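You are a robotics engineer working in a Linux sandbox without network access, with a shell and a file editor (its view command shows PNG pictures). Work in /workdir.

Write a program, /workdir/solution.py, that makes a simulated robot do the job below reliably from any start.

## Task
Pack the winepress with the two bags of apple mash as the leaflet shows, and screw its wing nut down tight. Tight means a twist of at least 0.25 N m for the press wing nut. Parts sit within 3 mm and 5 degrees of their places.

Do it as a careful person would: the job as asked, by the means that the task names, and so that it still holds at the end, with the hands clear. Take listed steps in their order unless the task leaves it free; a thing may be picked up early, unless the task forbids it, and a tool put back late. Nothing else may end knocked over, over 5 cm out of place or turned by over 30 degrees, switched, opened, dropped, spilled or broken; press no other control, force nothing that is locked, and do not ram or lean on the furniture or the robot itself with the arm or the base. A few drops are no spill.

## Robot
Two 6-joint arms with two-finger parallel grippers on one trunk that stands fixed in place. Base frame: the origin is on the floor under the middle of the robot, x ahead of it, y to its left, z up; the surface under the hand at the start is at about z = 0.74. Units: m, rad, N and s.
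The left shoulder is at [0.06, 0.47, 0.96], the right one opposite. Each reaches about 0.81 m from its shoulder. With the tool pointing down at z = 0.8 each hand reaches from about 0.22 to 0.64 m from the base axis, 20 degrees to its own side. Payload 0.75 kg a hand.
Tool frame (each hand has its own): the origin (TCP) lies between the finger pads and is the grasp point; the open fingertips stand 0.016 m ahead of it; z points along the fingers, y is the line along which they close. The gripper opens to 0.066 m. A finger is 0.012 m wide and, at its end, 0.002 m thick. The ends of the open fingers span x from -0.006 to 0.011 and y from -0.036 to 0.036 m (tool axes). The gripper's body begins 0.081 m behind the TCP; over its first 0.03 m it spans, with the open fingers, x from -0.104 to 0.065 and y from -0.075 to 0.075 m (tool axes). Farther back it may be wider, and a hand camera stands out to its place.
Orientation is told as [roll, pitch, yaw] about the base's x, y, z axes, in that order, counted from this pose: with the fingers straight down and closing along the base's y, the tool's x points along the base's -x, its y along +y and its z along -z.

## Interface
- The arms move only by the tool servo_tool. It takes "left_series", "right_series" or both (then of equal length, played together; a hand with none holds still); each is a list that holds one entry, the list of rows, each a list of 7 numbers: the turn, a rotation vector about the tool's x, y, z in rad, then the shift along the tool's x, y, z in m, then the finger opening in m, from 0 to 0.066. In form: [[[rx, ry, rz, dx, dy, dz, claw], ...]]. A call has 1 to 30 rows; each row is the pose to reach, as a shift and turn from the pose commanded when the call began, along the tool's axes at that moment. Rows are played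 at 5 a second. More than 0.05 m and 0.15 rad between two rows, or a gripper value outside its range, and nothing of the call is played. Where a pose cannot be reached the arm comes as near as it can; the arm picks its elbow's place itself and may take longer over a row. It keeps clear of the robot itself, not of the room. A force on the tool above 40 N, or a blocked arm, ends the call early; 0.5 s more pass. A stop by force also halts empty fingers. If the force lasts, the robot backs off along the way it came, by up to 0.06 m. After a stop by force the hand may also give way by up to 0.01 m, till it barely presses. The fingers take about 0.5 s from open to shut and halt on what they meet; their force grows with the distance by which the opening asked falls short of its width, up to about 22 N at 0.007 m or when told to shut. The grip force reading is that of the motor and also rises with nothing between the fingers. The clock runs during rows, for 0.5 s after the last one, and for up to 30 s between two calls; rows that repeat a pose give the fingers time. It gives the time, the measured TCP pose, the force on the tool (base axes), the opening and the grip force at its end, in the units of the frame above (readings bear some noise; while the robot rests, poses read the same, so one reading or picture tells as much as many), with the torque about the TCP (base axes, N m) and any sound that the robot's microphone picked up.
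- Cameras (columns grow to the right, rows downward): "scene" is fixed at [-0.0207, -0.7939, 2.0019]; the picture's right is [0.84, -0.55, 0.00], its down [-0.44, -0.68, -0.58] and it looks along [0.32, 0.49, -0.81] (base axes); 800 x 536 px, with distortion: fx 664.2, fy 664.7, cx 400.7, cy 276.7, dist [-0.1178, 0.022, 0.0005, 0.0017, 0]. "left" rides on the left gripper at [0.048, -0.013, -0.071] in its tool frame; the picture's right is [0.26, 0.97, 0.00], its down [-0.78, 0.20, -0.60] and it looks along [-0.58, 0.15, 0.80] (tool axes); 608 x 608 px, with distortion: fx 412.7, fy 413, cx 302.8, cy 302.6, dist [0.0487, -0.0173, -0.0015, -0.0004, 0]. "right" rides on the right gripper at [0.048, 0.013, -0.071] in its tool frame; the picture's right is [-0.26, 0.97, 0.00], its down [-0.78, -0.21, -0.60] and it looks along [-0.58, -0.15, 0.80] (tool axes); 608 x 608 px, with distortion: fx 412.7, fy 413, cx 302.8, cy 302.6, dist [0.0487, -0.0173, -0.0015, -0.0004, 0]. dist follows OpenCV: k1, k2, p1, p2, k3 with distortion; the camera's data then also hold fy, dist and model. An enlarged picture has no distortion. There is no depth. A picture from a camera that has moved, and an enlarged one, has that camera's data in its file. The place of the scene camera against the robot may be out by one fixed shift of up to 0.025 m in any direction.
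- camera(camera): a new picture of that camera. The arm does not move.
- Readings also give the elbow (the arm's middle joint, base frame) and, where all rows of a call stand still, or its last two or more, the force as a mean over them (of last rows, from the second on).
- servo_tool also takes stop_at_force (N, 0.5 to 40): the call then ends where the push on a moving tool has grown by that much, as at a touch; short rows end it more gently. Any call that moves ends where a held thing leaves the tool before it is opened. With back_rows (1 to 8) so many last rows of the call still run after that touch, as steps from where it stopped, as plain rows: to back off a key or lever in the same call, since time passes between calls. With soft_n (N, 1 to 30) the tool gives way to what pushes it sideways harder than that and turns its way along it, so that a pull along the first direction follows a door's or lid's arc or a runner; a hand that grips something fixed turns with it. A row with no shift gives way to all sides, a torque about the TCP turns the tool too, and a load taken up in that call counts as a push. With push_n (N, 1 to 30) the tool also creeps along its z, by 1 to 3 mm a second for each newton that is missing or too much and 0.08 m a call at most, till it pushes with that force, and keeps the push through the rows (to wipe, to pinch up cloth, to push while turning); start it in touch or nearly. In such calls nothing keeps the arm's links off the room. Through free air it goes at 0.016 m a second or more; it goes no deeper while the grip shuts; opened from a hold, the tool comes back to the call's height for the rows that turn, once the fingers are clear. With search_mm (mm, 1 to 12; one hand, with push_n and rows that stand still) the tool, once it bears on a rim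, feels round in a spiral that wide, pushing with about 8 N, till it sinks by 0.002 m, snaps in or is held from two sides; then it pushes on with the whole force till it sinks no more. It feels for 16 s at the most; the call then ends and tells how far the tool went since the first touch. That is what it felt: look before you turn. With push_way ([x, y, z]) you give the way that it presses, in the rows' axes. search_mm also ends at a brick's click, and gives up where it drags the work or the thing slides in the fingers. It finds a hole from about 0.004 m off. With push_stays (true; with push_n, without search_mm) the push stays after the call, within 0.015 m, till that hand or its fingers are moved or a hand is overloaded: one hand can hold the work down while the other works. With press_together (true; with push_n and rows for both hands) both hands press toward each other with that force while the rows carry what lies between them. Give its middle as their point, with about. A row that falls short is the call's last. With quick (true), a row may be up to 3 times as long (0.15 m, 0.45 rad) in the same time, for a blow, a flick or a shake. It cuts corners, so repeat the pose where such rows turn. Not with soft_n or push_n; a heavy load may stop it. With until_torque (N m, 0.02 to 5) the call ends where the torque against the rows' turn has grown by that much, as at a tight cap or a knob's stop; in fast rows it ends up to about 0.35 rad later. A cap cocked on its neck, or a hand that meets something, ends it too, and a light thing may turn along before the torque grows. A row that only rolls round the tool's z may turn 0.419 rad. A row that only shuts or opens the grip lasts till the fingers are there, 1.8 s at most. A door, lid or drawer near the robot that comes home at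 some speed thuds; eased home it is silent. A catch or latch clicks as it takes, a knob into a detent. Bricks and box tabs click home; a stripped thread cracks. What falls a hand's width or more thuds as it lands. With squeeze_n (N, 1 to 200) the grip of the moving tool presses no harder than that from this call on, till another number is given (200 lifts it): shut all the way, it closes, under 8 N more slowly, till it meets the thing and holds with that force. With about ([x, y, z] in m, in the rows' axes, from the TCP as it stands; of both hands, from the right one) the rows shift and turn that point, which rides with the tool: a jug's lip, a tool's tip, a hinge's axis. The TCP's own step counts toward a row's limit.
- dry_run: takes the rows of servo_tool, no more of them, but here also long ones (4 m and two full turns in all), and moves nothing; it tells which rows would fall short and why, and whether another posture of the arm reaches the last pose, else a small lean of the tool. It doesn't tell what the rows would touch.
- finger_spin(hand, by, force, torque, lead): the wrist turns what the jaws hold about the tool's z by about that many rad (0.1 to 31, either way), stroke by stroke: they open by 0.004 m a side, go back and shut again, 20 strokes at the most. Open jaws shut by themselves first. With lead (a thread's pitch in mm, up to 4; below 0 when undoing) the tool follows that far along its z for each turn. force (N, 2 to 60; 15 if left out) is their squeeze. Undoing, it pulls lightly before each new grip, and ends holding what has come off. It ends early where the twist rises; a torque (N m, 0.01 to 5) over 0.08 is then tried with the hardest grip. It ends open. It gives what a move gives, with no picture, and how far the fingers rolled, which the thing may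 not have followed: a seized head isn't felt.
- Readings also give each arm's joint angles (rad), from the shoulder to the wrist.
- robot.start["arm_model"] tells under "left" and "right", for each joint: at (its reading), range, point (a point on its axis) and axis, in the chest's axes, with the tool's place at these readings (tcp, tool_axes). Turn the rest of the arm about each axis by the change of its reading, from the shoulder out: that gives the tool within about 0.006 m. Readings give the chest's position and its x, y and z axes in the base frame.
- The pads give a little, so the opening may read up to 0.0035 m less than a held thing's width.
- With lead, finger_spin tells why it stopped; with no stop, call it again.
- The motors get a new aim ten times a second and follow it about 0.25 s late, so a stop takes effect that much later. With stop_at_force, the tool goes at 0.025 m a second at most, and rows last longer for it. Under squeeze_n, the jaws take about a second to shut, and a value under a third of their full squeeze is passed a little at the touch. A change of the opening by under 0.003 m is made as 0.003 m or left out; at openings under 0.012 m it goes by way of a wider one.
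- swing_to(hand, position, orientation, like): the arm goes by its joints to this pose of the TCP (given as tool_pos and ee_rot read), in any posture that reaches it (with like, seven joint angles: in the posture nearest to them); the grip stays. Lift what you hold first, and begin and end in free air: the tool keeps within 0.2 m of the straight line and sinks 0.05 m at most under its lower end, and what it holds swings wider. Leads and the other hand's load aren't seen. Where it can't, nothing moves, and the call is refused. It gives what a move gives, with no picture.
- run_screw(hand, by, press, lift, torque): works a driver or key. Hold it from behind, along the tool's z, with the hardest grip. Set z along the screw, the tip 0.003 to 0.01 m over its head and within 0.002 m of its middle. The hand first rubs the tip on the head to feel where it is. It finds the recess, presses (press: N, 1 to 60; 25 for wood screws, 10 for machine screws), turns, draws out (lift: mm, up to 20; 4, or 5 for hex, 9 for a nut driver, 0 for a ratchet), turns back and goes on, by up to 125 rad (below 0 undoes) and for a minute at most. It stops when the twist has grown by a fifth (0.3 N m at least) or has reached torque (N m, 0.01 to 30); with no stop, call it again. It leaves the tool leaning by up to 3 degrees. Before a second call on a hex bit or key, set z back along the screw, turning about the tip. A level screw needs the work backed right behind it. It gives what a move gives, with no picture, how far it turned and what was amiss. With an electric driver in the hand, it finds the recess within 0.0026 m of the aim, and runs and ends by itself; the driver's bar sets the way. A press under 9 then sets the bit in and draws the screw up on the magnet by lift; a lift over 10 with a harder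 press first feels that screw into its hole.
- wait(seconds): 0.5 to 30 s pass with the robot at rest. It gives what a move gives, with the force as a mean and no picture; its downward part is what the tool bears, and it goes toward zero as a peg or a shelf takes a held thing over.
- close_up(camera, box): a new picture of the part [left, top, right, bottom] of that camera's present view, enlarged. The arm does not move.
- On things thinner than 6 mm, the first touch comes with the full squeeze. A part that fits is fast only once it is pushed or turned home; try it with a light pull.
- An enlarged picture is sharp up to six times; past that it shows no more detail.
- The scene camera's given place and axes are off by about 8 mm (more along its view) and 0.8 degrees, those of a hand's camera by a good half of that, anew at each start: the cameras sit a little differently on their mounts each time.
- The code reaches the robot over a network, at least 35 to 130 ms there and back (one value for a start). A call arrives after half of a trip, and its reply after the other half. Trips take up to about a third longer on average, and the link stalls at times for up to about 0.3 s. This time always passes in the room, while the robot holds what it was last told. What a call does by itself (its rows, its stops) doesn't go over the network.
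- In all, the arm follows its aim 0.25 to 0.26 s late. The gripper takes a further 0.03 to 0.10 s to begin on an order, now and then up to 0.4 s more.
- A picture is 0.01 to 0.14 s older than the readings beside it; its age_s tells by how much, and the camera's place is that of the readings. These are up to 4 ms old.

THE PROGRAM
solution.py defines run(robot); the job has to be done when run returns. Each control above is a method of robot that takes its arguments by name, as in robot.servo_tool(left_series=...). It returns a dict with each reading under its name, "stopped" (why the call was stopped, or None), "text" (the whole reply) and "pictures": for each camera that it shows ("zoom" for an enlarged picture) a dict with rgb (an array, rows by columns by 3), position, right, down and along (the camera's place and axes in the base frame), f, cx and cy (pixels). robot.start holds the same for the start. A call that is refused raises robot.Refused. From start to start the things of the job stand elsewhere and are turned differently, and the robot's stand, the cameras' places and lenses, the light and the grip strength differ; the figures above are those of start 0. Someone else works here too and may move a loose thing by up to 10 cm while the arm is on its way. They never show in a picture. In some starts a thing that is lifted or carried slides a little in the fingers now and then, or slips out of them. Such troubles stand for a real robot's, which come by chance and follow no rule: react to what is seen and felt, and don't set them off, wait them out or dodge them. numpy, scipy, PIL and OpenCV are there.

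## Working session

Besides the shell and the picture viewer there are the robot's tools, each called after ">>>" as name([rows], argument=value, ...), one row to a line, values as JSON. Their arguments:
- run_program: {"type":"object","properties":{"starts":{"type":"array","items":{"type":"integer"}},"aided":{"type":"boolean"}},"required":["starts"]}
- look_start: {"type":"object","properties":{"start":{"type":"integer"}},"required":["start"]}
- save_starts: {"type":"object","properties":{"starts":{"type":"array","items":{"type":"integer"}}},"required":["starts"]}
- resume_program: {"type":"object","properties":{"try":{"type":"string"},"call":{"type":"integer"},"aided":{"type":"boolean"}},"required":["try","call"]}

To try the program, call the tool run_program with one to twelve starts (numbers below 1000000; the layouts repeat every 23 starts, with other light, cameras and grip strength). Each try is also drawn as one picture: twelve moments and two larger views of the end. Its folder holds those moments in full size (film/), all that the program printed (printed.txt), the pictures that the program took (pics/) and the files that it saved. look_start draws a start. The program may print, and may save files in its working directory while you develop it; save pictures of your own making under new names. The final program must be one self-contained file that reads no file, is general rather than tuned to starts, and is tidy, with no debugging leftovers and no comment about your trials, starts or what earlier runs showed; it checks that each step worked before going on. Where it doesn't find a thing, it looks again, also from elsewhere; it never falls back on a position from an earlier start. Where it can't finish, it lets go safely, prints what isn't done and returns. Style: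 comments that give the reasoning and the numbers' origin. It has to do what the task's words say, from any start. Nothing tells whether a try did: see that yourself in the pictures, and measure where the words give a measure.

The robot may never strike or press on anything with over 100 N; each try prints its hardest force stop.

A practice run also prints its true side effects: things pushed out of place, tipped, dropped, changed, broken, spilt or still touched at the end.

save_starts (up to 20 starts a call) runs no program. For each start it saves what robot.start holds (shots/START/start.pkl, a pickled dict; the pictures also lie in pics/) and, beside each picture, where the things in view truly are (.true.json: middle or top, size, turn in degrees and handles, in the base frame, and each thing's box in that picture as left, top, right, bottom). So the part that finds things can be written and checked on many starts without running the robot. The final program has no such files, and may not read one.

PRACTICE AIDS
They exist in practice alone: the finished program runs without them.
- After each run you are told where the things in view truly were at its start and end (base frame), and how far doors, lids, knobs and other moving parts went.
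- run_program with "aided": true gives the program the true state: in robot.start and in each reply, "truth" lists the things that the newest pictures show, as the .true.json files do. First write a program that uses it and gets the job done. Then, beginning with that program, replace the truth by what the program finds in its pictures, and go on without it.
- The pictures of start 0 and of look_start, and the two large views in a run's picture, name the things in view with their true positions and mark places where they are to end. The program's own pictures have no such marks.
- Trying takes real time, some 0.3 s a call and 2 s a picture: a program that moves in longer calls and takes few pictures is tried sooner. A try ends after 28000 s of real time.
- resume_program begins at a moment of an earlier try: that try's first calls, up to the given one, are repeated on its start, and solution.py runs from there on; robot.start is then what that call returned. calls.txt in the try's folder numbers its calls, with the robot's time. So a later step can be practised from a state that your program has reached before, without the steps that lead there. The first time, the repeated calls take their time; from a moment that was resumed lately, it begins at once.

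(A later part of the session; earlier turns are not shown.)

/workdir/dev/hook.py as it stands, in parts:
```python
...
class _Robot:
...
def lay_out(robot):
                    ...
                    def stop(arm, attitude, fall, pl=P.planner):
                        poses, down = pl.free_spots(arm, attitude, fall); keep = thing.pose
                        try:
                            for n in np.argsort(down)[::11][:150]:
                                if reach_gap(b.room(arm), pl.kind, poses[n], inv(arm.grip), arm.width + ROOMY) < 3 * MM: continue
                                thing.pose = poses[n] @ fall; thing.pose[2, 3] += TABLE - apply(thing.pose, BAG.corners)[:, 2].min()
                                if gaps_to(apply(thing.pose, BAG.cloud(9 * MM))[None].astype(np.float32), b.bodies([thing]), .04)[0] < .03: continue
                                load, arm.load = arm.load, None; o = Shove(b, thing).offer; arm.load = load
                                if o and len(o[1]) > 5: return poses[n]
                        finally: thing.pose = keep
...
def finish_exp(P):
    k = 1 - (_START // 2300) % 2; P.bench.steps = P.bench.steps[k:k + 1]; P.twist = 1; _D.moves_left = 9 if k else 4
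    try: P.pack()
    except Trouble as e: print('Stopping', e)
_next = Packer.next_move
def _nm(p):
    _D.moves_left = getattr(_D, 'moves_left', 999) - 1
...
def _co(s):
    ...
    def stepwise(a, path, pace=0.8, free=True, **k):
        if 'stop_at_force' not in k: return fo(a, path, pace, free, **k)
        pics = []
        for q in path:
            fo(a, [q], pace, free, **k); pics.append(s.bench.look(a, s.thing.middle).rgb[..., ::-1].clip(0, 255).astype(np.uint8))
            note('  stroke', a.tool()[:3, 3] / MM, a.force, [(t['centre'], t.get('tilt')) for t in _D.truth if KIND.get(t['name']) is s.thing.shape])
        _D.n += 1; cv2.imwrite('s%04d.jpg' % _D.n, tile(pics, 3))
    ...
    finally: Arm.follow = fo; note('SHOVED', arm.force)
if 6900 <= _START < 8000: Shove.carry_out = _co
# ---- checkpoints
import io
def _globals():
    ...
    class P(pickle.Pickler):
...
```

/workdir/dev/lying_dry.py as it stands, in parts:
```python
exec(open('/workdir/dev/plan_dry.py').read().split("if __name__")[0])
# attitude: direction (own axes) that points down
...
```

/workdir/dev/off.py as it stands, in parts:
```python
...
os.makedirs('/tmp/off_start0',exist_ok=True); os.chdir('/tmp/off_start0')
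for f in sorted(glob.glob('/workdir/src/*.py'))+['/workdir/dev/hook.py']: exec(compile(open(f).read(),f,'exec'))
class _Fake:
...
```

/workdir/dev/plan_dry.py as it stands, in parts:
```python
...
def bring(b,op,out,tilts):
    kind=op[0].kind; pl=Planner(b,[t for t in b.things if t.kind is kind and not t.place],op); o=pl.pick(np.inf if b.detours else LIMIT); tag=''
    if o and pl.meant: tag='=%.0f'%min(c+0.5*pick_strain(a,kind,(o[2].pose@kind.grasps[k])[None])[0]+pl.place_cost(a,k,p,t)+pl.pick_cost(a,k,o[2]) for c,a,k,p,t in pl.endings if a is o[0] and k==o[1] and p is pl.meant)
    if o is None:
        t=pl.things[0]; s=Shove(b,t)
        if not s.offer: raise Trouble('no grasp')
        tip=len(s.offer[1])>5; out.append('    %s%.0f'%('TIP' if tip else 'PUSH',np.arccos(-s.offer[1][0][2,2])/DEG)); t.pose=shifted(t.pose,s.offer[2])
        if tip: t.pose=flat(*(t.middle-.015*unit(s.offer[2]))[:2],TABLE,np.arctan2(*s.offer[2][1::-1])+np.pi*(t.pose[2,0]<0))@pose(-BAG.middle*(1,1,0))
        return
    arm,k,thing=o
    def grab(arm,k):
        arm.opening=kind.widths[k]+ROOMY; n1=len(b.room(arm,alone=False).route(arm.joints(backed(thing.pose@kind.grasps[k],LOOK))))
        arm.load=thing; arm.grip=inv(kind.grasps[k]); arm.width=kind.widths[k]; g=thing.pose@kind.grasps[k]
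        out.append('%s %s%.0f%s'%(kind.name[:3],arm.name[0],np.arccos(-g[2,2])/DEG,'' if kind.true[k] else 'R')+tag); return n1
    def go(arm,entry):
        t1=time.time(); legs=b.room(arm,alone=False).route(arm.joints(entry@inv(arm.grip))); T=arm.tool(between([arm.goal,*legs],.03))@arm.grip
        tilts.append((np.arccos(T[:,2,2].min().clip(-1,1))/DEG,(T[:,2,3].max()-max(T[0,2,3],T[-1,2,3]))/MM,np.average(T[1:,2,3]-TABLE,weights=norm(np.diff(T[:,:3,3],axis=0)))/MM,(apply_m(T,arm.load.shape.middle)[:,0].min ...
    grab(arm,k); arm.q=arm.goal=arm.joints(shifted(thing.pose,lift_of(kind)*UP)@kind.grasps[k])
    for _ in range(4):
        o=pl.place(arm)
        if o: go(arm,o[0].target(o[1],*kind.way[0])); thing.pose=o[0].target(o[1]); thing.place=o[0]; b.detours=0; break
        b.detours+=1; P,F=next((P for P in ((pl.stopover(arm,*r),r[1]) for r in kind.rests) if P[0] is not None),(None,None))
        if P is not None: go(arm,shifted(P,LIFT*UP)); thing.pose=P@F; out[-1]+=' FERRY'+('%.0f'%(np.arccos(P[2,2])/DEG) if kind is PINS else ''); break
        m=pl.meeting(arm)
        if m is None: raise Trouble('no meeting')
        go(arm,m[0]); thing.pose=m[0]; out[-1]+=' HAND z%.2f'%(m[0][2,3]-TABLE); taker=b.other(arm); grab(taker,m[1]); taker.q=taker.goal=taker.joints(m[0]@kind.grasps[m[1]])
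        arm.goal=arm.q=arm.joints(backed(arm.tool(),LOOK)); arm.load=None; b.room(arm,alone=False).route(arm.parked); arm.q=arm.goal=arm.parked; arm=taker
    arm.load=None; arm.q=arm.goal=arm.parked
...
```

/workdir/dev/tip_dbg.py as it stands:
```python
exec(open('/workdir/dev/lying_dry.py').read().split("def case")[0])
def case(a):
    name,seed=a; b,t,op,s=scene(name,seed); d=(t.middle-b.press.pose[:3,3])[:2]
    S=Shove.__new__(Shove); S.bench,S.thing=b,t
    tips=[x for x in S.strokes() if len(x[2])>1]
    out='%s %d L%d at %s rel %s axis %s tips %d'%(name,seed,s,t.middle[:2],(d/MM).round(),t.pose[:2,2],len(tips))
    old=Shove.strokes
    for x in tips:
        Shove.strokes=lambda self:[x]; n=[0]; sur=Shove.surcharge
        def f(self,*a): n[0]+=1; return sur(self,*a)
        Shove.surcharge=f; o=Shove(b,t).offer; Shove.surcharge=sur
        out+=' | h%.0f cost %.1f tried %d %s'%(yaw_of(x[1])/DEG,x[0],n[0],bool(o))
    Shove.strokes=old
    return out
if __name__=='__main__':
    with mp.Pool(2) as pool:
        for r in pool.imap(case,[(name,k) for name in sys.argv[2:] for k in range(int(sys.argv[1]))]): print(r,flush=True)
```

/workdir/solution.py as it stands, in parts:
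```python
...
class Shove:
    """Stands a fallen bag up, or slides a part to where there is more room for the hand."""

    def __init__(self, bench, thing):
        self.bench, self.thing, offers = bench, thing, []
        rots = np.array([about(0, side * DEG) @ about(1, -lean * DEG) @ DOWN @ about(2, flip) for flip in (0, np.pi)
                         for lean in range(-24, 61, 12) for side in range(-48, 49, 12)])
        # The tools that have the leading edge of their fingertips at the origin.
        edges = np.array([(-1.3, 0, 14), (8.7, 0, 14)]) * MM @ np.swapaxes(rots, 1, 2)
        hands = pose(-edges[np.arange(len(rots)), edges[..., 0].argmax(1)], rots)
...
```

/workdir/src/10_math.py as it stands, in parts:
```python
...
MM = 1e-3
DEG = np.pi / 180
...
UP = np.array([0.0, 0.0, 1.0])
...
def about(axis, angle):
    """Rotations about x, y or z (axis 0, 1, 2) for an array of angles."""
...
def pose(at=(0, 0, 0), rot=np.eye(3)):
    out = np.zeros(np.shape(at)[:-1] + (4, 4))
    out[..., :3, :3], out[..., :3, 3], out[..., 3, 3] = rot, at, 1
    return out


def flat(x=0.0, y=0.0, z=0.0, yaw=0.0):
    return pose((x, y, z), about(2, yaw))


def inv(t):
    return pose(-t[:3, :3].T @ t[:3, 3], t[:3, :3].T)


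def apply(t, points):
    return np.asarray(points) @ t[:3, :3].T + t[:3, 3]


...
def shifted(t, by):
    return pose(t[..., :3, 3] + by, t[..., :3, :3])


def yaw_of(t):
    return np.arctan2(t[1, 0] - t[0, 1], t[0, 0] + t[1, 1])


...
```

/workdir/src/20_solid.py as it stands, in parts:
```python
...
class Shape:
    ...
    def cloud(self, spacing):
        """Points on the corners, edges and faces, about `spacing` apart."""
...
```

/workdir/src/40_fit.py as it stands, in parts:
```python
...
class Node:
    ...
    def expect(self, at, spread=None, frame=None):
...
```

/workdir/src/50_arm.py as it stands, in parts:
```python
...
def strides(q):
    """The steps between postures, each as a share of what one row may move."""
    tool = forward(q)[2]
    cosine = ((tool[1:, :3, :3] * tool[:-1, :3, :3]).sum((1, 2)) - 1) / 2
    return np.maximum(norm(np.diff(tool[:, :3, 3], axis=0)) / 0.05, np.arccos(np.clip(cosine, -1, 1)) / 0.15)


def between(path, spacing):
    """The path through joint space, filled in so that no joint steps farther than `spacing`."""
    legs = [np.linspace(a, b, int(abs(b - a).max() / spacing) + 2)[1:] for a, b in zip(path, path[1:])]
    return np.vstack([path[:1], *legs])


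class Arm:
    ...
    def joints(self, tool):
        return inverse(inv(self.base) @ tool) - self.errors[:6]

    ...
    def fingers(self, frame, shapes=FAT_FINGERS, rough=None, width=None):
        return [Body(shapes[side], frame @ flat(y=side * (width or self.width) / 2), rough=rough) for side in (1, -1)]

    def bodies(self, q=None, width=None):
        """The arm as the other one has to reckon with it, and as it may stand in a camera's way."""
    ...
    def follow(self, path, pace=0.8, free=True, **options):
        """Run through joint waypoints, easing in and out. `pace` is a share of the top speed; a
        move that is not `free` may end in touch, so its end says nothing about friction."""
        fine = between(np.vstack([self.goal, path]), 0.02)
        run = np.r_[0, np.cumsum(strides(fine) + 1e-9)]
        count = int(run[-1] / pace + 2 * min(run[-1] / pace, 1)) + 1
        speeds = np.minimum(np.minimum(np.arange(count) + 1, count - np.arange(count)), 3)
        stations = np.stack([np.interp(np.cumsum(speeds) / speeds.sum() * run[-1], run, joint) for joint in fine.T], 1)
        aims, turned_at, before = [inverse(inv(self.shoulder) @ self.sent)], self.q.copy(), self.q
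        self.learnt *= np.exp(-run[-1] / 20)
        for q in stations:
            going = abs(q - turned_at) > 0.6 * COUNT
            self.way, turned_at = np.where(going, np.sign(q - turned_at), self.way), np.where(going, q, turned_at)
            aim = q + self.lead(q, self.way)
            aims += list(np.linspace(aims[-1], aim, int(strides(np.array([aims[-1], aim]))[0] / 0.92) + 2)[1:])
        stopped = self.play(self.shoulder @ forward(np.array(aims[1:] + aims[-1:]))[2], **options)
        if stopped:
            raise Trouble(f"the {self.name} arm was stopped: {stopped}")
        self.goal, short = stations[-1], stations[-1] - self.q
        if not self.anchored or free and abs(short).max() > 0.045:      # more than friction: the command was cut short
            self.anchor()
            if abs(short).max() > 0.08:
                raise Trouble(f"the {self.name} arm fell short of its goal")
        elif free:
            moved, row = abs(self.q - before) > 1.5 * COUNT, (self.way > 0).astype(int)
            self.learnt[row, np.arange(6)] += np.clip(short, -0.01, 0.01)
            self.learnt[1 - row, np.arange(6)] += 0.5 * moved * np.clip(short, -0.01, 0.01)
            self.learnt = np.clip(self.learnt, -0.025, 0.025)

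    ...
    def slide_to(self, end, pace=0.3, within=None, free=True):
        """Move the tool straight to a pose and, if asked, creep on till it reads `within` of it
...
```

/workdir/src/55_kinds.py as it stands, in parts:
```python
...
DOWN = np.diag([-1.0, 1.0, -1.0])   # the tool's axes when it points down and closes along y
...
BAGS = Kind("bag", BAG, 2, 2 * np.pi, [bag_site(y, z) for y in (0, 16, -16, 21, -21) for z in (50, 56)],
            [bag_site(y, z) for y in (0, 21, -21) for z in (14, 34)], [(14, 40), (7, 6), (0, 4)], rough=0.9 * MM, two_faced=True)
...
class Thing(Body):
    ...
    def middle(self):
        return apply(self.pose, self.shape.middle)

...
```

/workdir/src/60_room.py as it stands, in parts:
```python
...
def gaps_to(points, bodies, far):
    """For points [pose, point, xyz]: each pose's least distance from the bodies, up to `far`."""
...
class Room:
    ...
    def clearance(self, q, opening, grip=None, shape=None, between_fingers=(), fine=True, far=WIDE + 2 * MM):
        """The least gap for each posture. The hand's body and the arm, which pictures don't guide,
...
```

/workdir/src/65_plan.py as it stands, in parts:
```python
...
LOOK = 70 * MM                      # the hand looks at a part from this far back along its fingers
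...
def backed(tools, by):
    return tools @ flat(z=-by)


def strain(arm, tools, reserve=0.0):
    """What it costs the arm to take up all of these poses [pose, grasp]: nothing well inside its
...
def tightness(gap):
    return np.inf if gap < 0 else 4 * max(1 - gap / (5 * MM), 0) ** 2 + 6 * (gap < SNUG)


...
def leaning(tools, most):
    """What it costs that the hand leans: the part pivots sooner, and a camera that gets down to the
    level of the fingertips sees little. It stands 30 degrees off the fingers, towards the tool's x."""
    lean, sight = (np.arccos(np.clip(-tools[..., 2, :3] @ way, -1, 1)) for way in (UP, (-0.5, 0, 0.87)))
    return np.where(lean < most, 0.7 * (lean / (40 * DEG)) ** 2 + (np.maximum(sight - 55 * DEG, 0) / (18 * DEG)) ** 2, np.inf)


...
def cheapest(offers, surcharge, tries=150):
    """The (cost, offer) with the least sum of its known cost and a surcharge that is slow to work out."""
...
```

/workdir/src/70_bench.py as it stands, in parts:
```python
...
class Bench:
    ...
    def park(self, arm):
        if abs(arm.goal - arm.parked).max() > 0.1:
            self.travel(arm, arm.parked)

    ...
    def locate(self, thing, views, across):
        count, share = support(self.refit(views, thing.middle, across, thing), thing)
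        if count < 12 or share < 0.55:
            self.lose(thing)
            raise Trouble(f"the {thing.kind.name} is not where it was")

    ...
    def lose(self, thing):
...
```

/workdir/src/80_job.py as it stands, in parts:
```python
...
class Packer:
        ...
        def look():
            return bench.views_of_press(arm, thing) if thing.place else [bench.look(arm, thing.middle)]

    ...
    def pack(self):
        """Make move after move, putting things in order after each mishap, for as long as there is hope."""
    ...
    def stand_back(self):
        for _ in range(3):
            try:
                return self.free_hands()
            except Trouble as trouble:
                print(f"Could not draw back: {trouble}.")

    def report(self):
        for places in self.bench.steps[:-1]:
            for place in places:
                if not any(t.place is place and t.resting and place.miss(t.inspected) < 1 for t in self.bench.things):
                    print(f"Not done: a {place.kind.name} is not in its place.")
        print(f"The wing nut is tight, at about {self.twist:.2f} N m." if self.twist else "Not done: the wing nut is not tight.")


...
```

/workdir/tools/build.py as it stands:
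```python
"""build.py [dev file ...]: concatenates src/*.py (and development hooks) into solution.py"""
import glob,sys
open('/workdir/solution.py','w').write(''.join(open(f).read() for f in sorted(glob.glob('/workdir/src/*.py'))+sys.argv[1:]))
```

```bash
cd /workdir && cat > src/77_shove.py <<'E'


# ---------------------------------------------------------------- where no grasp gets hold of a part

FORK = 20 * MM                      # the fingertips push side by side, this far apart
# A bag on its side is 2 mm too long for the fingers. Like a book on a shelf, it tips up when fingertips press
# on its top near one end and draw that round the edge below: this arc (forward, up), up to 9 mm within its own.
TOPPLE = np.array([(0, 8), (0, -9), (12, -11), (24, -16), (33, -23), (38, -30), (60, -20)]) * MM


class Shove:
    """Stands a fallen bag up, or slides a part to where there is more room for the hand."""

    def __init__(self, bench, thing):
        self.bench, self.thing, offers = bench, thing, []
        lean, side, flip = (v.ravel() * DEG for v in np.meshgrid(range(-60, 61, 12), range(-48, 49, 12), (0, 180)))
        rots = about(0, side) @ about(1, -lean) @ DOWN @ about(2, flip)
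        edges = np.array([(-1.3, 0, 14), (8.7, 0, 14)]) * MM @ np.swapaxes(rots, 1, 2)      # of the fingertips
        for cost, frame, path, travel in self.strokes():
            # A push is made with the foremost edge. Toppling takes the lowest, and fingers that lean out of the bag's way.
            way, fit_for = (-UP, (lean <= 0) & (abs(side) < 30 * DEG)) if path is TOPPLE else ((1, 0, 0), lean > -30 * DEG)
            hands = pose(-edges[np.arange(len(rots)), (edges @ way).argmax(1)], rots)[fit_for]
            tools = np.array([frame @ shifted(hands, (forward, 0, up)) for forward, up in path])
            tools = np.array([backed(tools[0], LOOK), *tools, backed(tools[-1], 40 * MM)])
            for arm in bench.arms:
                costs = cost + strain(arm, tools) + leaning(tools[0], 70 * DEG) + 3 * abs(side[fit_for])
                offers += [(costs[n], arm, tools[:, n], frame[:3, 0] * travel) for n in np.flatnonzero(costs < np.inf)]
        self.offer = cheapest(offers, self.surcharge, tries=900)[1]

    def strokes(self):
        """(cost, frame at the first touch with x forward, path, how far the part goes)"""
        bench, thing, chance = self.bench, self.thing, self.bench.chance
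        points, others = apply(thing.pose, thing.shape.cloud(6 * MM)), bench.bodies([thing])
        floor, options = points[:, 2].min(), []
        for heading in np.arange(24) * 15 * DEG:
            for height in (5 * MM, 10 * MM, 16 * MM):
                for travel in (0.03, 0.06):
                    frame = flat(*thing.middle[:2], floor + height, heading) @ flat(y=chance.normal(0, thing.shape.radius / 6))
                    local = apply(inv(frame), points)
                    met = local[(abs(local[:, 1]) < FORK / 2 + 4 * MM) & (local[:, 2] > -MM), 0]
                    if len(met):
                        options.append((6 + 2 * chance.random(), frame @ flat(met.min()), [(-8 * MM, 0), (travel, 0)], travel))
        if thing.kind is BAGS and abs(thing.pose[2, 2]) < 0.5:
            for side in (1, -1):
                frame = flat(*thing.middle[:2], floor + 43 * MM, np.arctan2(*side * thing.pose[1::-1, 2]))
                options.append((0, frame @ flat(25 * MM), TOPPLE, 0.04))
        for cost, frame, path, travel in options:
            swept = (points[::5] + np.linspace(0, travel, 5)[:, None, None] * frame[:3, 0] + 2 * MM * UP).astype(np.float32)
            gaps, edge = gaps_to(swept, others, 0.06), swept[..., 0].min(1) - bench.area[0]
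            if gaps.min() > min(gaps[0] - MM, 3 * MM) and edge[-1] > min(edge[0], 0.02):
                x, y, _ = swept[-1].mean(0)
                yield cost + 50 * (0.06 - gaps[-1]) + 10 * np.hypot(x - 0.38, max(abs(y) - 0.25, 0)), frame, path, travel

    def surcharge(self, arm, tools, _):
        room, q = self.bench.room(arm, [self.thing]), arm.joints(tools)
        gap = room.clearance(between(q[:2], 0.05), FORK, between_fingers=[self.thing], far=6 * MM).min()
        return tightness(gap if gap < 0 else min(gap, room.clearance(between(q[1:], 0.05), FORK, far=6 * MM).min()))

    def carry_out(self):
        bench, thing, (arm, tools, travel) = self.bench, self.thing, self.offer
        bench.park(arm.twin)
        arm.opening, own, views = FORK, inv(thing.pose), []
        bench.travel(arm, arm.joints(tools[0]))
        for tool in (backed(tools[1], 30 * MM), tools[1]):
            views.append(bench.look(arm, thing.middle))
            bench.locate(thing, views, 5)
            # The stroke follows the part as it is seen now, but keeps level.
            change = thing.pose @ own
            change = pose(thing.middle, about(2, yaw_of(change))) @ pose(-apply(inv(change), thing.middle))
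            arm.slide_to(change @ tool, within=1.5 * MM)
        arm.follow(arm.joints(change @ tools[2:-1]), 0.08, free=False, stop_at_force=30)
        arm.slide_to(change @ tools[-1])
        thing.expect(shifted(thing.pose, travel))
        bench.lose(thing)
E
python3 dev/tip_dbg.py 16 bag_face 2>&1 | head -3; sed -i 's/if len(x\[2\])>1\]/if x[2] is TOPPLE]/' dev/tip_dbg.py; python3 dev/tip_dbg.py 16 bag_face; ls runs/031_start690*/state*
```

```text
bag_face 0 L17 at [0.49 0.05] rel [ -7. 148.] axis [-1.    0.05] tips 27 | h60 cost 11.7 tried 82 True | h60 cost 10.2 tried 74 False | h60 cost 11.7 tried 21 True | h75 cost 10.1 tried 60 False | h75 cost 11.3 tried 54 False | h75 cost 11.0 tried 65 False | h75 cost 12.0 tried 32 True | h75 cost 9.9 tried 62 True | h75 cost 12.0 tried 47 False | h90 cost 11.2 tried 56 False | h90 cost 11.7 tried 47 False | h90 cost 10.2 tried 46 False | h90 cost 10.8 tried 40 False | h90 cost 10.9 tried 3 True | h90 cost 11.2 tried 2 True | h105 cost 11.2 tried 33 False | h105 cost 10.5 tried 37 False | h105 cost 11.3 tried 38 False | h105 cost 10.7 tried 34 False | h105 cost 11.2 tried 46 False | h105 cost 10.9 tried 13 True | h120 cost 11.0 tried 31 False | h120 cost 8.7 tried 18 False | h120 cost 11.2 tried 33 False | h120 cost 9.3 tried 26 False | h120 cost 11.2 tried 35 False | h120 cost 9.7 tried 24 False
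bag_face 1 L9 at [ 0.4  -0.11] rel [-150.   -6.] axis [1.   0.03] tips 24 | h90 cost 10.9 tried 2 True | h90 cost 10.2 tried 2 True | h90 cost 9.9 tried 2 True | h90 cost 9.2 tried 6 True | h90 cost 10.6 tried 1 True | h90 cost 9.7 tried 10 True | h105 cost 10.6 tried 19 True | h105 cost 9.6 tried 2 True | h105 cost 10.7 tried 5 True | h105 cost 9.9 tried 12 True | h105 cost 10.6 tried 6 True | h105 cost 10.1 tried 1 True | h120 cost 9.9 tried 10 True | h120 cost 10.1 tried 2 True | h120 cost 10.1 tried 1 True | h-120 cost 8.5 tried 67 True | h-120 cost 9.2 tried 1 True | h-120 cost 9.7 tried 2 True | h-105 cost 9.7 tried 32 True | h-105 cost 8.8 tried 7 True | h-105 cost 10.5 tried 7 True | h-90 cost 10.5 tried 1 True | h-90 cost 10.4 tried 1 True | h-90 cost 10.0 tried 1 True
bag_face 2 L16 at [0.61 0.1 ] rel [110.  99.] axis [-0.8 -0.6] tips 104 | h0 cost 10.7 tried 44 False | h0 cost 9.7 tried 32 False | h0 cost 12.0 tried 39 False | h0 cost 11.2 tried 34 False | h0 cost 12.0 tried 41 False | h0 cost 9.7 tried 31 False | h15 cost 9.8 tried 19 False | h15 cost 9.8 tried 12 False | h15 cost 10.8 tried 29 False | h15 cost 10.3 tried 28 False | h15 cost 10.0 tried 35 False | h15 cost 10.7 tried 21 False | h30 cost 10.1 tried 30 False | h30 cost 10.8 tried 19 False | h30 cost 10.6 tried 27 False | h30 cost 9.6 tried 19 False | h30 cost 10.8 tried 27 False | h30 cost 9.5 tried 22 False | h45 cost 11.2 tried 21 False | h45 cost 9.9 tried 21 False | h45 cost 10.1 tried 17 False | h45 cost 9.8 tried 26 False | h45 cost 11.2 tried 24 False | h45 cost 10.4 tried 28 False | h60 cost 11.1 tried 21 False | h60 cost 10.0 tried 18 False | h60 cost 9.6 tried 17 False | h60 cost 9.8 tried 10 False | h60 cost 11.1 tried 20 False | h60 cost 9.6 tried 11 False | h75 cost 10.1 tried 7 False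 | h75 cost 11.1 tried 14 False | h75 cost 11.1 tried 11 False | h75 cost 11.8 tried 14 False | h75 cost 10.0 tried 12 False | h75 cost 11.8 tried 10 False | h90 cost 12.0 tried 5 False | h90 cost 12.3 tried 5 False | h90 cost 11.0 tried 3 False | h90 cost 11.3 tried 3 False | h90 cost 11.6 tried 5 False | h90 cost 11.7 tried 4 False | h105 cost 12.0 tried 0 False | h105 cost 12.2 tried 3 False | h105 cost 12.1 tried 0 False | h105 cost 12.5 tried 1 False | h105 cost 12.1 tried 3 False | h105 cost 12.7 tried 3 False | h120 cost 12.0 tried 0 False | h120 cost 12.2 tried 0 False | h120 cost 12.2 tried 0 False | h135 cost 10.5 tried 0 False | h135 cost 11.5 tried 0 False | h135 cost 10.6 tried 0 False | h150 cost 11.5 tried 0 False | h150 cost 10.9 tried 0 False | h150 cost 12.0 tried 0 False | h165 cost 11.9 tried 0 False | h165 cost 11.4 tried 0 False | h165 cost 11.1 tried 0 False | h180 cost 11.2 tried 0 False | h180 cost 10.6 tried 5 False | h180 cost 10.5 tried 1 False | h180 cost 11.1 tried 0 False | h180 cost 12.3 tried 3 False | h180 cost 12.3 tried 0 False | h-165 cost 11.3 tried 1 False | h-165 cost 12.1 tried 1 False | h-165 cost 12.3 tried 2 False | h-150 cost 11.2 tried 4 False | h-150 cost 11.9 tried 7 False | h-150 cost 12.3 tried 11 False | h-135 cost 12.1 tried 15 False | h-135 cost 11.8 tried 16 False | h-135 cost 11.7 tried 15 False | h-120 cost 11.0 tried 16 False | h-120 cost 11.6 tried 26 False | h-120 cost 12.1 tried 24 False | h-60 cost 12.7 tried 48 False | h-60 cost 12.5 tried 25 False | h-60 cost 11.2 tried 42 False | h-60 cost 12.0 tried 26 False | h-60 cost 13.1 tried 45 False | h-60 cost 12.2 tried 30 False | h-45 cost 12.7 tried 46 False | h-45 cost 12.4 tried 35 False | h-45 cost 12.5 tried 46 False | h-45 cost 12.6 tried 34 False | h-45 cost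 11.6 tried 48 False | h-45 cost 12.1 tried 34 False | h-30 cost 11.5 tried 46 False | h-30 cost 12.1 tried 36 False | h-30 cost 10.9 tried 48 False | h-30 cost 12.2 tried 36 False | h-30 cost 12.3 tried 47 False | h-30 cost 12.5 tried 37 False | h-15 cost 11.5 tried 45 False | h-15 cost 12.0 tried 32 False | h-15 cost 12.2 tried 44 False | h-15 cost 10.8 tried 34 False | h-15 cost 11.6 tried 46 False | h-15 cost 10.9 tried 18 False | h-143 cost 4.8 tried 9 False | h37 cost 3.2 tried 0 False
bag_face 0 L17 at [0.49 0.05] rel [ -7. 148.] axis [-1.    0.05] tips 0
bag_face 1 L9 at [ 0.4  -0.11] rel [-150.   -6.] axis [1.   0.03] tips 0
bag_face 2 L16 at [0.61 0.1 ] rel [110.  99.] axis [-0.8 -0.6] tips 2 | h-143 cost 4.8 tried 9 False | h37 cost 3.2 tried 0 False
bag_face 3 L16 at [0.63 0.2 ] rel [129. 203.] axis [0.59 0.8 ] tips 2 | h53 cost 2.7 tried 1 True | h-127 cost 4.6 tried 17 False
bag_face 4 L14 at [0.33 0.1 ] rel [-124.  147.] axis [-0.37 -0.93] tips 2 | h-112 cost 2.9 tried 1 True | h68 cost 1.9 tried 1 True
bag_face 5 L13 at [0.49 0.05] rel [-12. 154.] axis [ 0.42 -0.91] tips 1 | h115 cost 2.5 tried 1 True
bag_face 6 L8 at [ 0.36 -0.21] rel [-138.  -55.] axis [-0.66 -0.76] tips 0
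bag_face 7 L18 at [0.32 0.03] rel [-131.   79.] axis [0.01 1.  ] tips 1 | h89 cost 3.1 tried 1 True
bag_face 8 L14 at [0.36 0.15] rel [-95. 198.] axis [0.98 0.21] tips 1 | h-168 cost 1.3 tried 1 True
bag_face 9 L8 at [ 0.35 -0.21] rel [-152.  -58.] axis [-0.87 -0.5 ] tips 0
bag_face 10 L15 at [0.46 0.03] rel [ 11. 127.] axis [-0.5  -0.86] tips 1 | h60 cost 2.2 tried 1 True
bag_face 11 L2 at [ 0.29 -0.07] rel [-156.   30.] axis [-0.98 -0.2 ] tips 1 | h12 cost 3.0 tried 27 False
bag_face 12 L12 at [ 0.54 -0.03] rel [45. 74.] axis [1.   0.03] tips 1 | h2 cost 4.7 tried 0 False
bag_face 13 L17 at [0.39 0.06] rel [-109.  162.] axis [ 0.26 -0.97] tips 1 | h105 cost 0.0 tried 1 True
bag_face 14 L3 at [ 0.34 -0.07] rel [-160.   27.] axis [-0.98  0.18] tips 0
bag_face 15 L18 at [0.42 0.12] rel [-28. 165.] axis [-0.17 -0.99] tips 1 | h80 cost 2.1 tried 1 True
runs/031_start6901/state_131.pkl
runs/031_start6901/state_152.pkl
runs/031_start6901/state_183.pkl
runs/031_start6901/state_216.pkl
runs/031_start6901/state_251.pkl
runs/031_start6901/state_59.pkl
runs/031_start6905/state_134.pkl
runs/031_start6905/state_155.pkl
runs/031_start6905/state_190.pkl
runs/031_start6905/state_222.pkl
runs/031_start6905/state_256.pkl
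runs/031_start6905/state_60.pkl
runs/031_start6908/state_147.pkl
runs/031_start6908/state_170.pkl
runs/031_start6908/state_219.pkl
runs/031_start6908/state_255.pkl
runs/031_start6908/state_348.pkl
runs/031_start6908/state_64.pkl
```

```bash
cd /workdir && python3 - <<'E'
import sys; sys.path.insert(0,'/workdir/tools'); from ed import *
sub('/workdir/dev/hook.py',"""            try: P.pack()
            except Trouble as e: print('Stopping', e)
            P.stand_back(); P.report()
        elif""","""            try: finish_exp(P) if _START >= 6900 else P.pack()
            except Trouble as e: print('Stopping', e)
            P.stand_back(); P.report()
        elif""")
sub('/workdir/dev/hook.py',"_D.moves_left = 9 if k else 4","_D.moves_left = 9 if k else 5")
E
echo /workdir/runs/031_start6901/state_131.pkl > dev/resume.txt; python3 tools/build.py dev/hook.py
```

```text
(no output)
```

>>> resume_program(try="031_start6901", call=131, aided=true)

```text
start 6901: the program ran to its end; ended at 542 s after 161 calls; force stops 0; side effects: none; picture: runs/032_start6901/film.png
truly, at the start (base frame, m): apple mash bag middle [0.346, 0.088, 0.774], turned 105.0 degrees; basket half middle [0.637, 0.295, 0.785], turned 75.0 degrees; locking pin middle [0.321, -0.141, 0.768], turned -74.0 degrees; press board middle [0.337, 0.264, 0.755], turned -51.0 degrees; press block middle [0.313, -0.429, 0.751], turned -124.0 degrees; press block middle [0.586, -0.325, 0.751], turned -85.0 degrees; apple mash bag middle [0.54, 0.122, 0.774], turned -48.0 degrees; basket half middle [0.597, -0.14, 0.785], turned 73.0 degrees; locking pin middle [0.335, -0.191, 0.768], turned -74.0 degrees; press board middle [0.462, 0.316, 0.755], turned -68.0 degrees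; press block middle [0.47, -0.283, 0.751], turned -1.0 degrees; press block middle [0.506, -0.381, 0.751], turned 98.0 degrees; press wing nut middle [0.452, -0.201, 0.757], turned 20.0 degrees; pin holder middle [0.328, -0.166, 0.755], turned -74.0 degrees
truly, at the end (base frame, m): apple mash bag middle [0.333, 0.118, 0.762], turned -37.0 degrees; basket half middle [0.637, 0.295, 0.785], turned 75.0 degrees; locking pin middle [0.321, -0.141, 0.768], turned -74.0 degrees; press board middle [0.337, 0.264, 0.755], turned -51.0 degrees; press block middle [0.313, -0.429, 0.751], turned -124.0 degrees; press block middle [0.586, -0.325, 0.751], turned -85.0 degrees; apple mash bag middle [0.51, 0.124, 0.762], turned -64.0 degrees; basket half middle [0.597, -0.14, 0.785], turned 73.0 degrees; locking pin middle [0.335, -0.191, 0.768], turned -74.0 degrees; press board middle [0.462, 0.316, 0.755], turned -68.0 degrees; press block middle [0.47, -0.283, 0.751], turned -1.0 degrees; press block middle [0.506, -0.381, 0.751], turned 98.0 degrees; press wing nut middle [0.452, -0.201, 0.757], turned 20.0 degrees; pin holder middle [0.328, -0.166, 0.755], turned -74.0 degrees
The wing nut is tight, at about 1.00 N m.
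```

```bash
cd /workdir; grep -E "TROUBLE|SOUND|STOPPED|SHORT|PICK|SHOVE|stroke|MADE|Trace|Error|PUT" runs/032_start6901/log.txt | cut -c1-200; ls runs/032_start6901/s0*
```

```text
[132 0] SHOVE bag [0.49 0.11 0.77] ('left', 'travel', array([-0.04, -0.02,  0.  ]), 'z', array([ 0.,  0., -1.]), 'n', 9)
[141 288]   stroke [473.21 101.74 800.47] [-1.7  2.  10.2] [([0.327, 0.115, 0.762], 90), ([0.498, 0.131, 0.762], 90)]
[143 291]   stroke [469.91 100.26 801.03] [ 4.7 -1.3  2. ] [([0.327, 0.115, 0.762], 90), ([0.497, 0.13, 0.763], 93)]
[145 294]   stroke [463.78  96.53 801.1 ] [3.5 0.8 7.4] [([0.327, 0.115, 0.762], 90), ([0.493, 0.128, 0.767], 102)]
[147 296]   stroke [464.22  95.94 801.08] [ 1.9  5.9 21.6] [([0.327, 0.115, 0.762], 90), ([0.494, 0.128, 0.766], 101)]
[149 298]   stroke [468.6   98.28 799.37] [ 4.7  7.3 27.2] [([0.327, 0.115, 0.762], 90), ([0.496, 0.129, 0.763], 94)]
[151 302]   stroke [419.44  72.36 786.88] [ 2.6 -2.2 -0.8] [([0.327, 0.115, 0.762], 90), ([0.498, 0.129, 0.762], 90)]
[152 304] SHOVED [ 0.4 -0.6 -2.6]
[165 328] MADE OUT f35 bag [0.49 0.11 0.77] up [ 1.   -0.02  0.01] err [-0. -0.  3.] tilt 90
[165 328] SHOVE bag [0.32 0.09 0.76] ('left', 'travel', array([-0.03, -0.03,  0.  ]), 'z', array([ 0.,  0., -1.]), 'n', 9)
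[173 344]   stroke [304.78  73.16 800.01] [-4.5  4.8 21. ] [([0.327, 0.115, 0.762], 90), ([0.498, 0.129, 0.762], 90)]
[175 346]   stroke [305.49  70.56 800.96] [-3.4 10.6 20.8] [([0.327, 0.113, 0.762], 89), ([0.498, 0.129, 0.762], 90)]
[177 349]   stroke [279.78  43.97 795.65] [-4.9 -1.5 10.7] [([0.311, 0.097, 0.777], 45), ([0.498, 0.129, 0.762], 90)]
[179 351]   stroke [282.92  48.89 780.64] [-0.4  0.7  1.4] [([0.33, 0.114, 0.762], 90), ([0.498, 0.129, 0.762], 90)]
[181 353]   stroke [279.5   47.67 771.88] [-0.5  1.2  0.6] [([0.33, 0.114, 0.762], 90), ([0.498, 0.129, 0.762], 90)]
[183 356]   stroke [262.78  31.8  782.31] [-0.2  1.2 -1.6] [([0.33, 0.114, 0.762], 90), ([0.498, 0.129, 0.762], 90)]
[184 358] SHOVED [-0.4  0.8 -2.1]
[198 383] MADE OUT f73 bag [0.32 0.09 0.76] up [-1.   -0.02  0.02] err [-1. -0.  1.] tilt 90
[198 383] SHOVE bag [0.49 0.11 0.77] ('left', 'travel', array([-0.04, -0.02,  0.  ]), 'z', array([ 0.,  0., -1.]), 'n', 9)
[210 404]   stroke [471.37  97.92 799.16] [-2.9  1.6 12.9] [([0.33, 0.114, 0.762], 90), ([0.498, 0.129, 0.762], 90)]
[212 406]   stroke [469.06  97.51 800.27] [ 4.1 -0.5  2.8] [([0.33, 0.114, 0.762], 90), ([0.497, 0.129, 0.763], 93)]
[214 409]   stroke [457.69  90.28 799.96] [ 2.2 -1.4  0.2] [([0.33, 0.114, 0.762], 90), ([0.498, 0.129, 0.762], 90)]
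[216 412]   stroke [440.82  84.66 778.15] [-1.2  1.4  0.2] [([0.33, 0.114, 0.762], 90), ([0.498, 0.129, 0.762], 90)]
[218 415]   stroke [437.97  81.41 772.6 ] [ 0.6 -0.3  1.1] [([0.33, 0.114, 0.762], 90), ([0.498, 0.129, 0.762], 90)]
[220 418]   stroke [417.66  71.01 783.03] [ 3.  -4.4 -1.4] [([0.33, 0.114, 0.762], 90), ([0.498, 0.129, 0.762], 90)]
[221 420] SHOVED [ 1. -1. -2.]
[234 447] MADE OUT f108 bag [0.49 0.11 0.76] up [1.   0.03 0.01] err [-1.  0.  2.] tilt 90
[234 447] SHOVE bag [0.32 0.09 0.76] ('left', 'travel', array([-0.03, -0.03,  0.  ]), 'z', array([ 0.,  0., -1.]), 'n', 9)
[242 465]   stroke [309.59  73.86 800.78] [-3.2  4.3 20.3] [([0.33, 0.114, 0.762], 90), ([0.498, 0.129, 0.762], 90)]
[244 467]   stroke [313.55  69.19 802.84] [-2.6  9.  21.3] [([0.332, 0.111, 0.763], 89), ([0.498, 0.129, 0.762], 90)]
[246 470]   stroke [285.46  43.49 800.6 ] [-4.9 -1.7  8.1] [([0.311, 0.096, 0.777], 46), ([0.498, 0.129, 0.762], 90)]
[248 472]   stroke [288.39  48.88 780.94] [-0.8  1.9 -0.4] [([0.335, 0.117, 0.762], 90), ([0.498, 0.129, 0.762], 90)]
[250 474]   stroke [283.44  47.21 772.81] [-1.2  1.   0.3] [([0.333, 0.118, 0.762], 90), ([0.498, 0.129, 0.762], 90)]
[252 478]   stroke [266.34  32.91 780.95] [-0.3  0.2 -2.5] [([0.333, 0.118, 0.762], 90), ([0.498, 0.129, 0.762], 90)]
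[253 480] SHOVED [-0.6  0.6 -1.6]
[265 500] MADE OUT f146 bag [0.33 0.1  0.76] up [-1.   -0.02  0.02] err [ 0. -0.  1.] tilt 90
[265 500] SHOVE bag [0.49 0.11 0.76] ('left', 'travel', array([0.04, 0.02, 0.  ]), 'z', array([ 0.1 , -0.18, -0.98]), 'n', 9)
[277 520]   stroke [510.4  121.12 800.36] [-3.5  3.  13.1] [([0.333, 0.118, 0.762], 90), ([0.499, 0.128, 0.762], 90)]
[279 523]   stroke [516.95 118.96 801.39] [-9.   3.9 11.4] [([0.333, 0.118, 0.762], 90), ([0.504, 0.126, 0.762], 90)]
[281 525]   stroke [533.66 124.43 803.12] [-3.5  1.7 14.7] [([0.333, 0.118, 0.762], 90), ([0.516, 0.128, 0.768], 74)]
[283 527]   stroke [552.79 134.28 801.82] [ 2.9 -0.7 13.6] [([0.333, 0.118, 0.762], 90), ([0.531, 0.135, 0.777], 45)]
[285 529]   stroke [546.5  137.67 775.06] [-1.7  0.3  0.3] [([0.333, 0.118, 0.762], 90), ([0.51, 0.124, 0.762], 90)]
[287 532]   stroke [563.05 149.47 782.13] [-5.2  3.5  0.7] [([0.333, 0.118, 0.762], 90), ([0.51, 0.124, 0.762], 90)]
[288 534] SHOVED [ 5.  -1.9 -1.9]
runs/032_start6901/s0003.jpg
runs/032_start6901/s0038.jpg
runs/032_start6901/s0076.jpg
runs/032_start6901/s0111.jpg
runs/032_start6901/s0149.jpg
```

View /workdir/runs/032_start6901/s0149.jpg

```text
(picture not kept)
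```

```bash
cd /workdir && python3 - <<'E'
import sys; sys.path.insert(0,'/workdir/tools'); from ed import *
sub('77',"[(0, 8), (0, -9), (12, -11), (24, -16), (33, -23), (38, -30), (60, -20)]","[(0, 8), (0, -5), (88, -18)]")
sub('77',"""        arm.follow(arm.joints(change @ tools[2:-1]), 0.08, free=False, stop_at_force=30)
""","""        arm.follow(arm.joints(change @ tools[2:3]), 0.08, free=False, stop_at_force=30)
        if len(tools) > 4:
            arm.follow(arm.joints(change @ tools[3:4]), 9, free=False, **FLICK)
""")
sub('77',"FORK = 20 * MM ","FLICK = {}\nFORK = 20 * MM ")
sub('50',"int(strides(np.array([aims[-1], aim]))[0] / 0.92) + 2)","int(strides(np.array([aims[-1], aim]))[0] / (2.7 if options.get('quick') else 0.96)) + 2)")
sub('/workdir/dev/hook.py',"if o and len(o[1]) > 5","if o and len(o[1]) > 4")
sub('/workdir/dev/hook.py',"if 'stop_at_force' not in k: return","if free: return")
sub('/workdir/dev/hook.py',"if 6900 <= _START < 8000: Shove.carry_out = _co","""if 6900 <= _START < 8000:
    Shove.carry_out = _co; _v = (_START // 23) % 3
    TOPPLE = np.array([[(0, 8), (0, -5), (88, -18)], [(0, 8), (0, -5), (60, -16)], [(0, 8), (0, -5), (80, -22)]][_v]) * MM; FLICK = dict(quick=True) if _v else {}""")
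sub('/workdir/dev/hook.py',"_D.moves_left = 9 if k else 5","_D.moves_left = 9 if k else 4")
sub('/workdir/dev/plan_dry.py',"tip=len(s.offer[1])>5","tip=len(s.offer[1])>4")
E
python3 tools/build.py dev/hook.py
```

```text
(no output)
```

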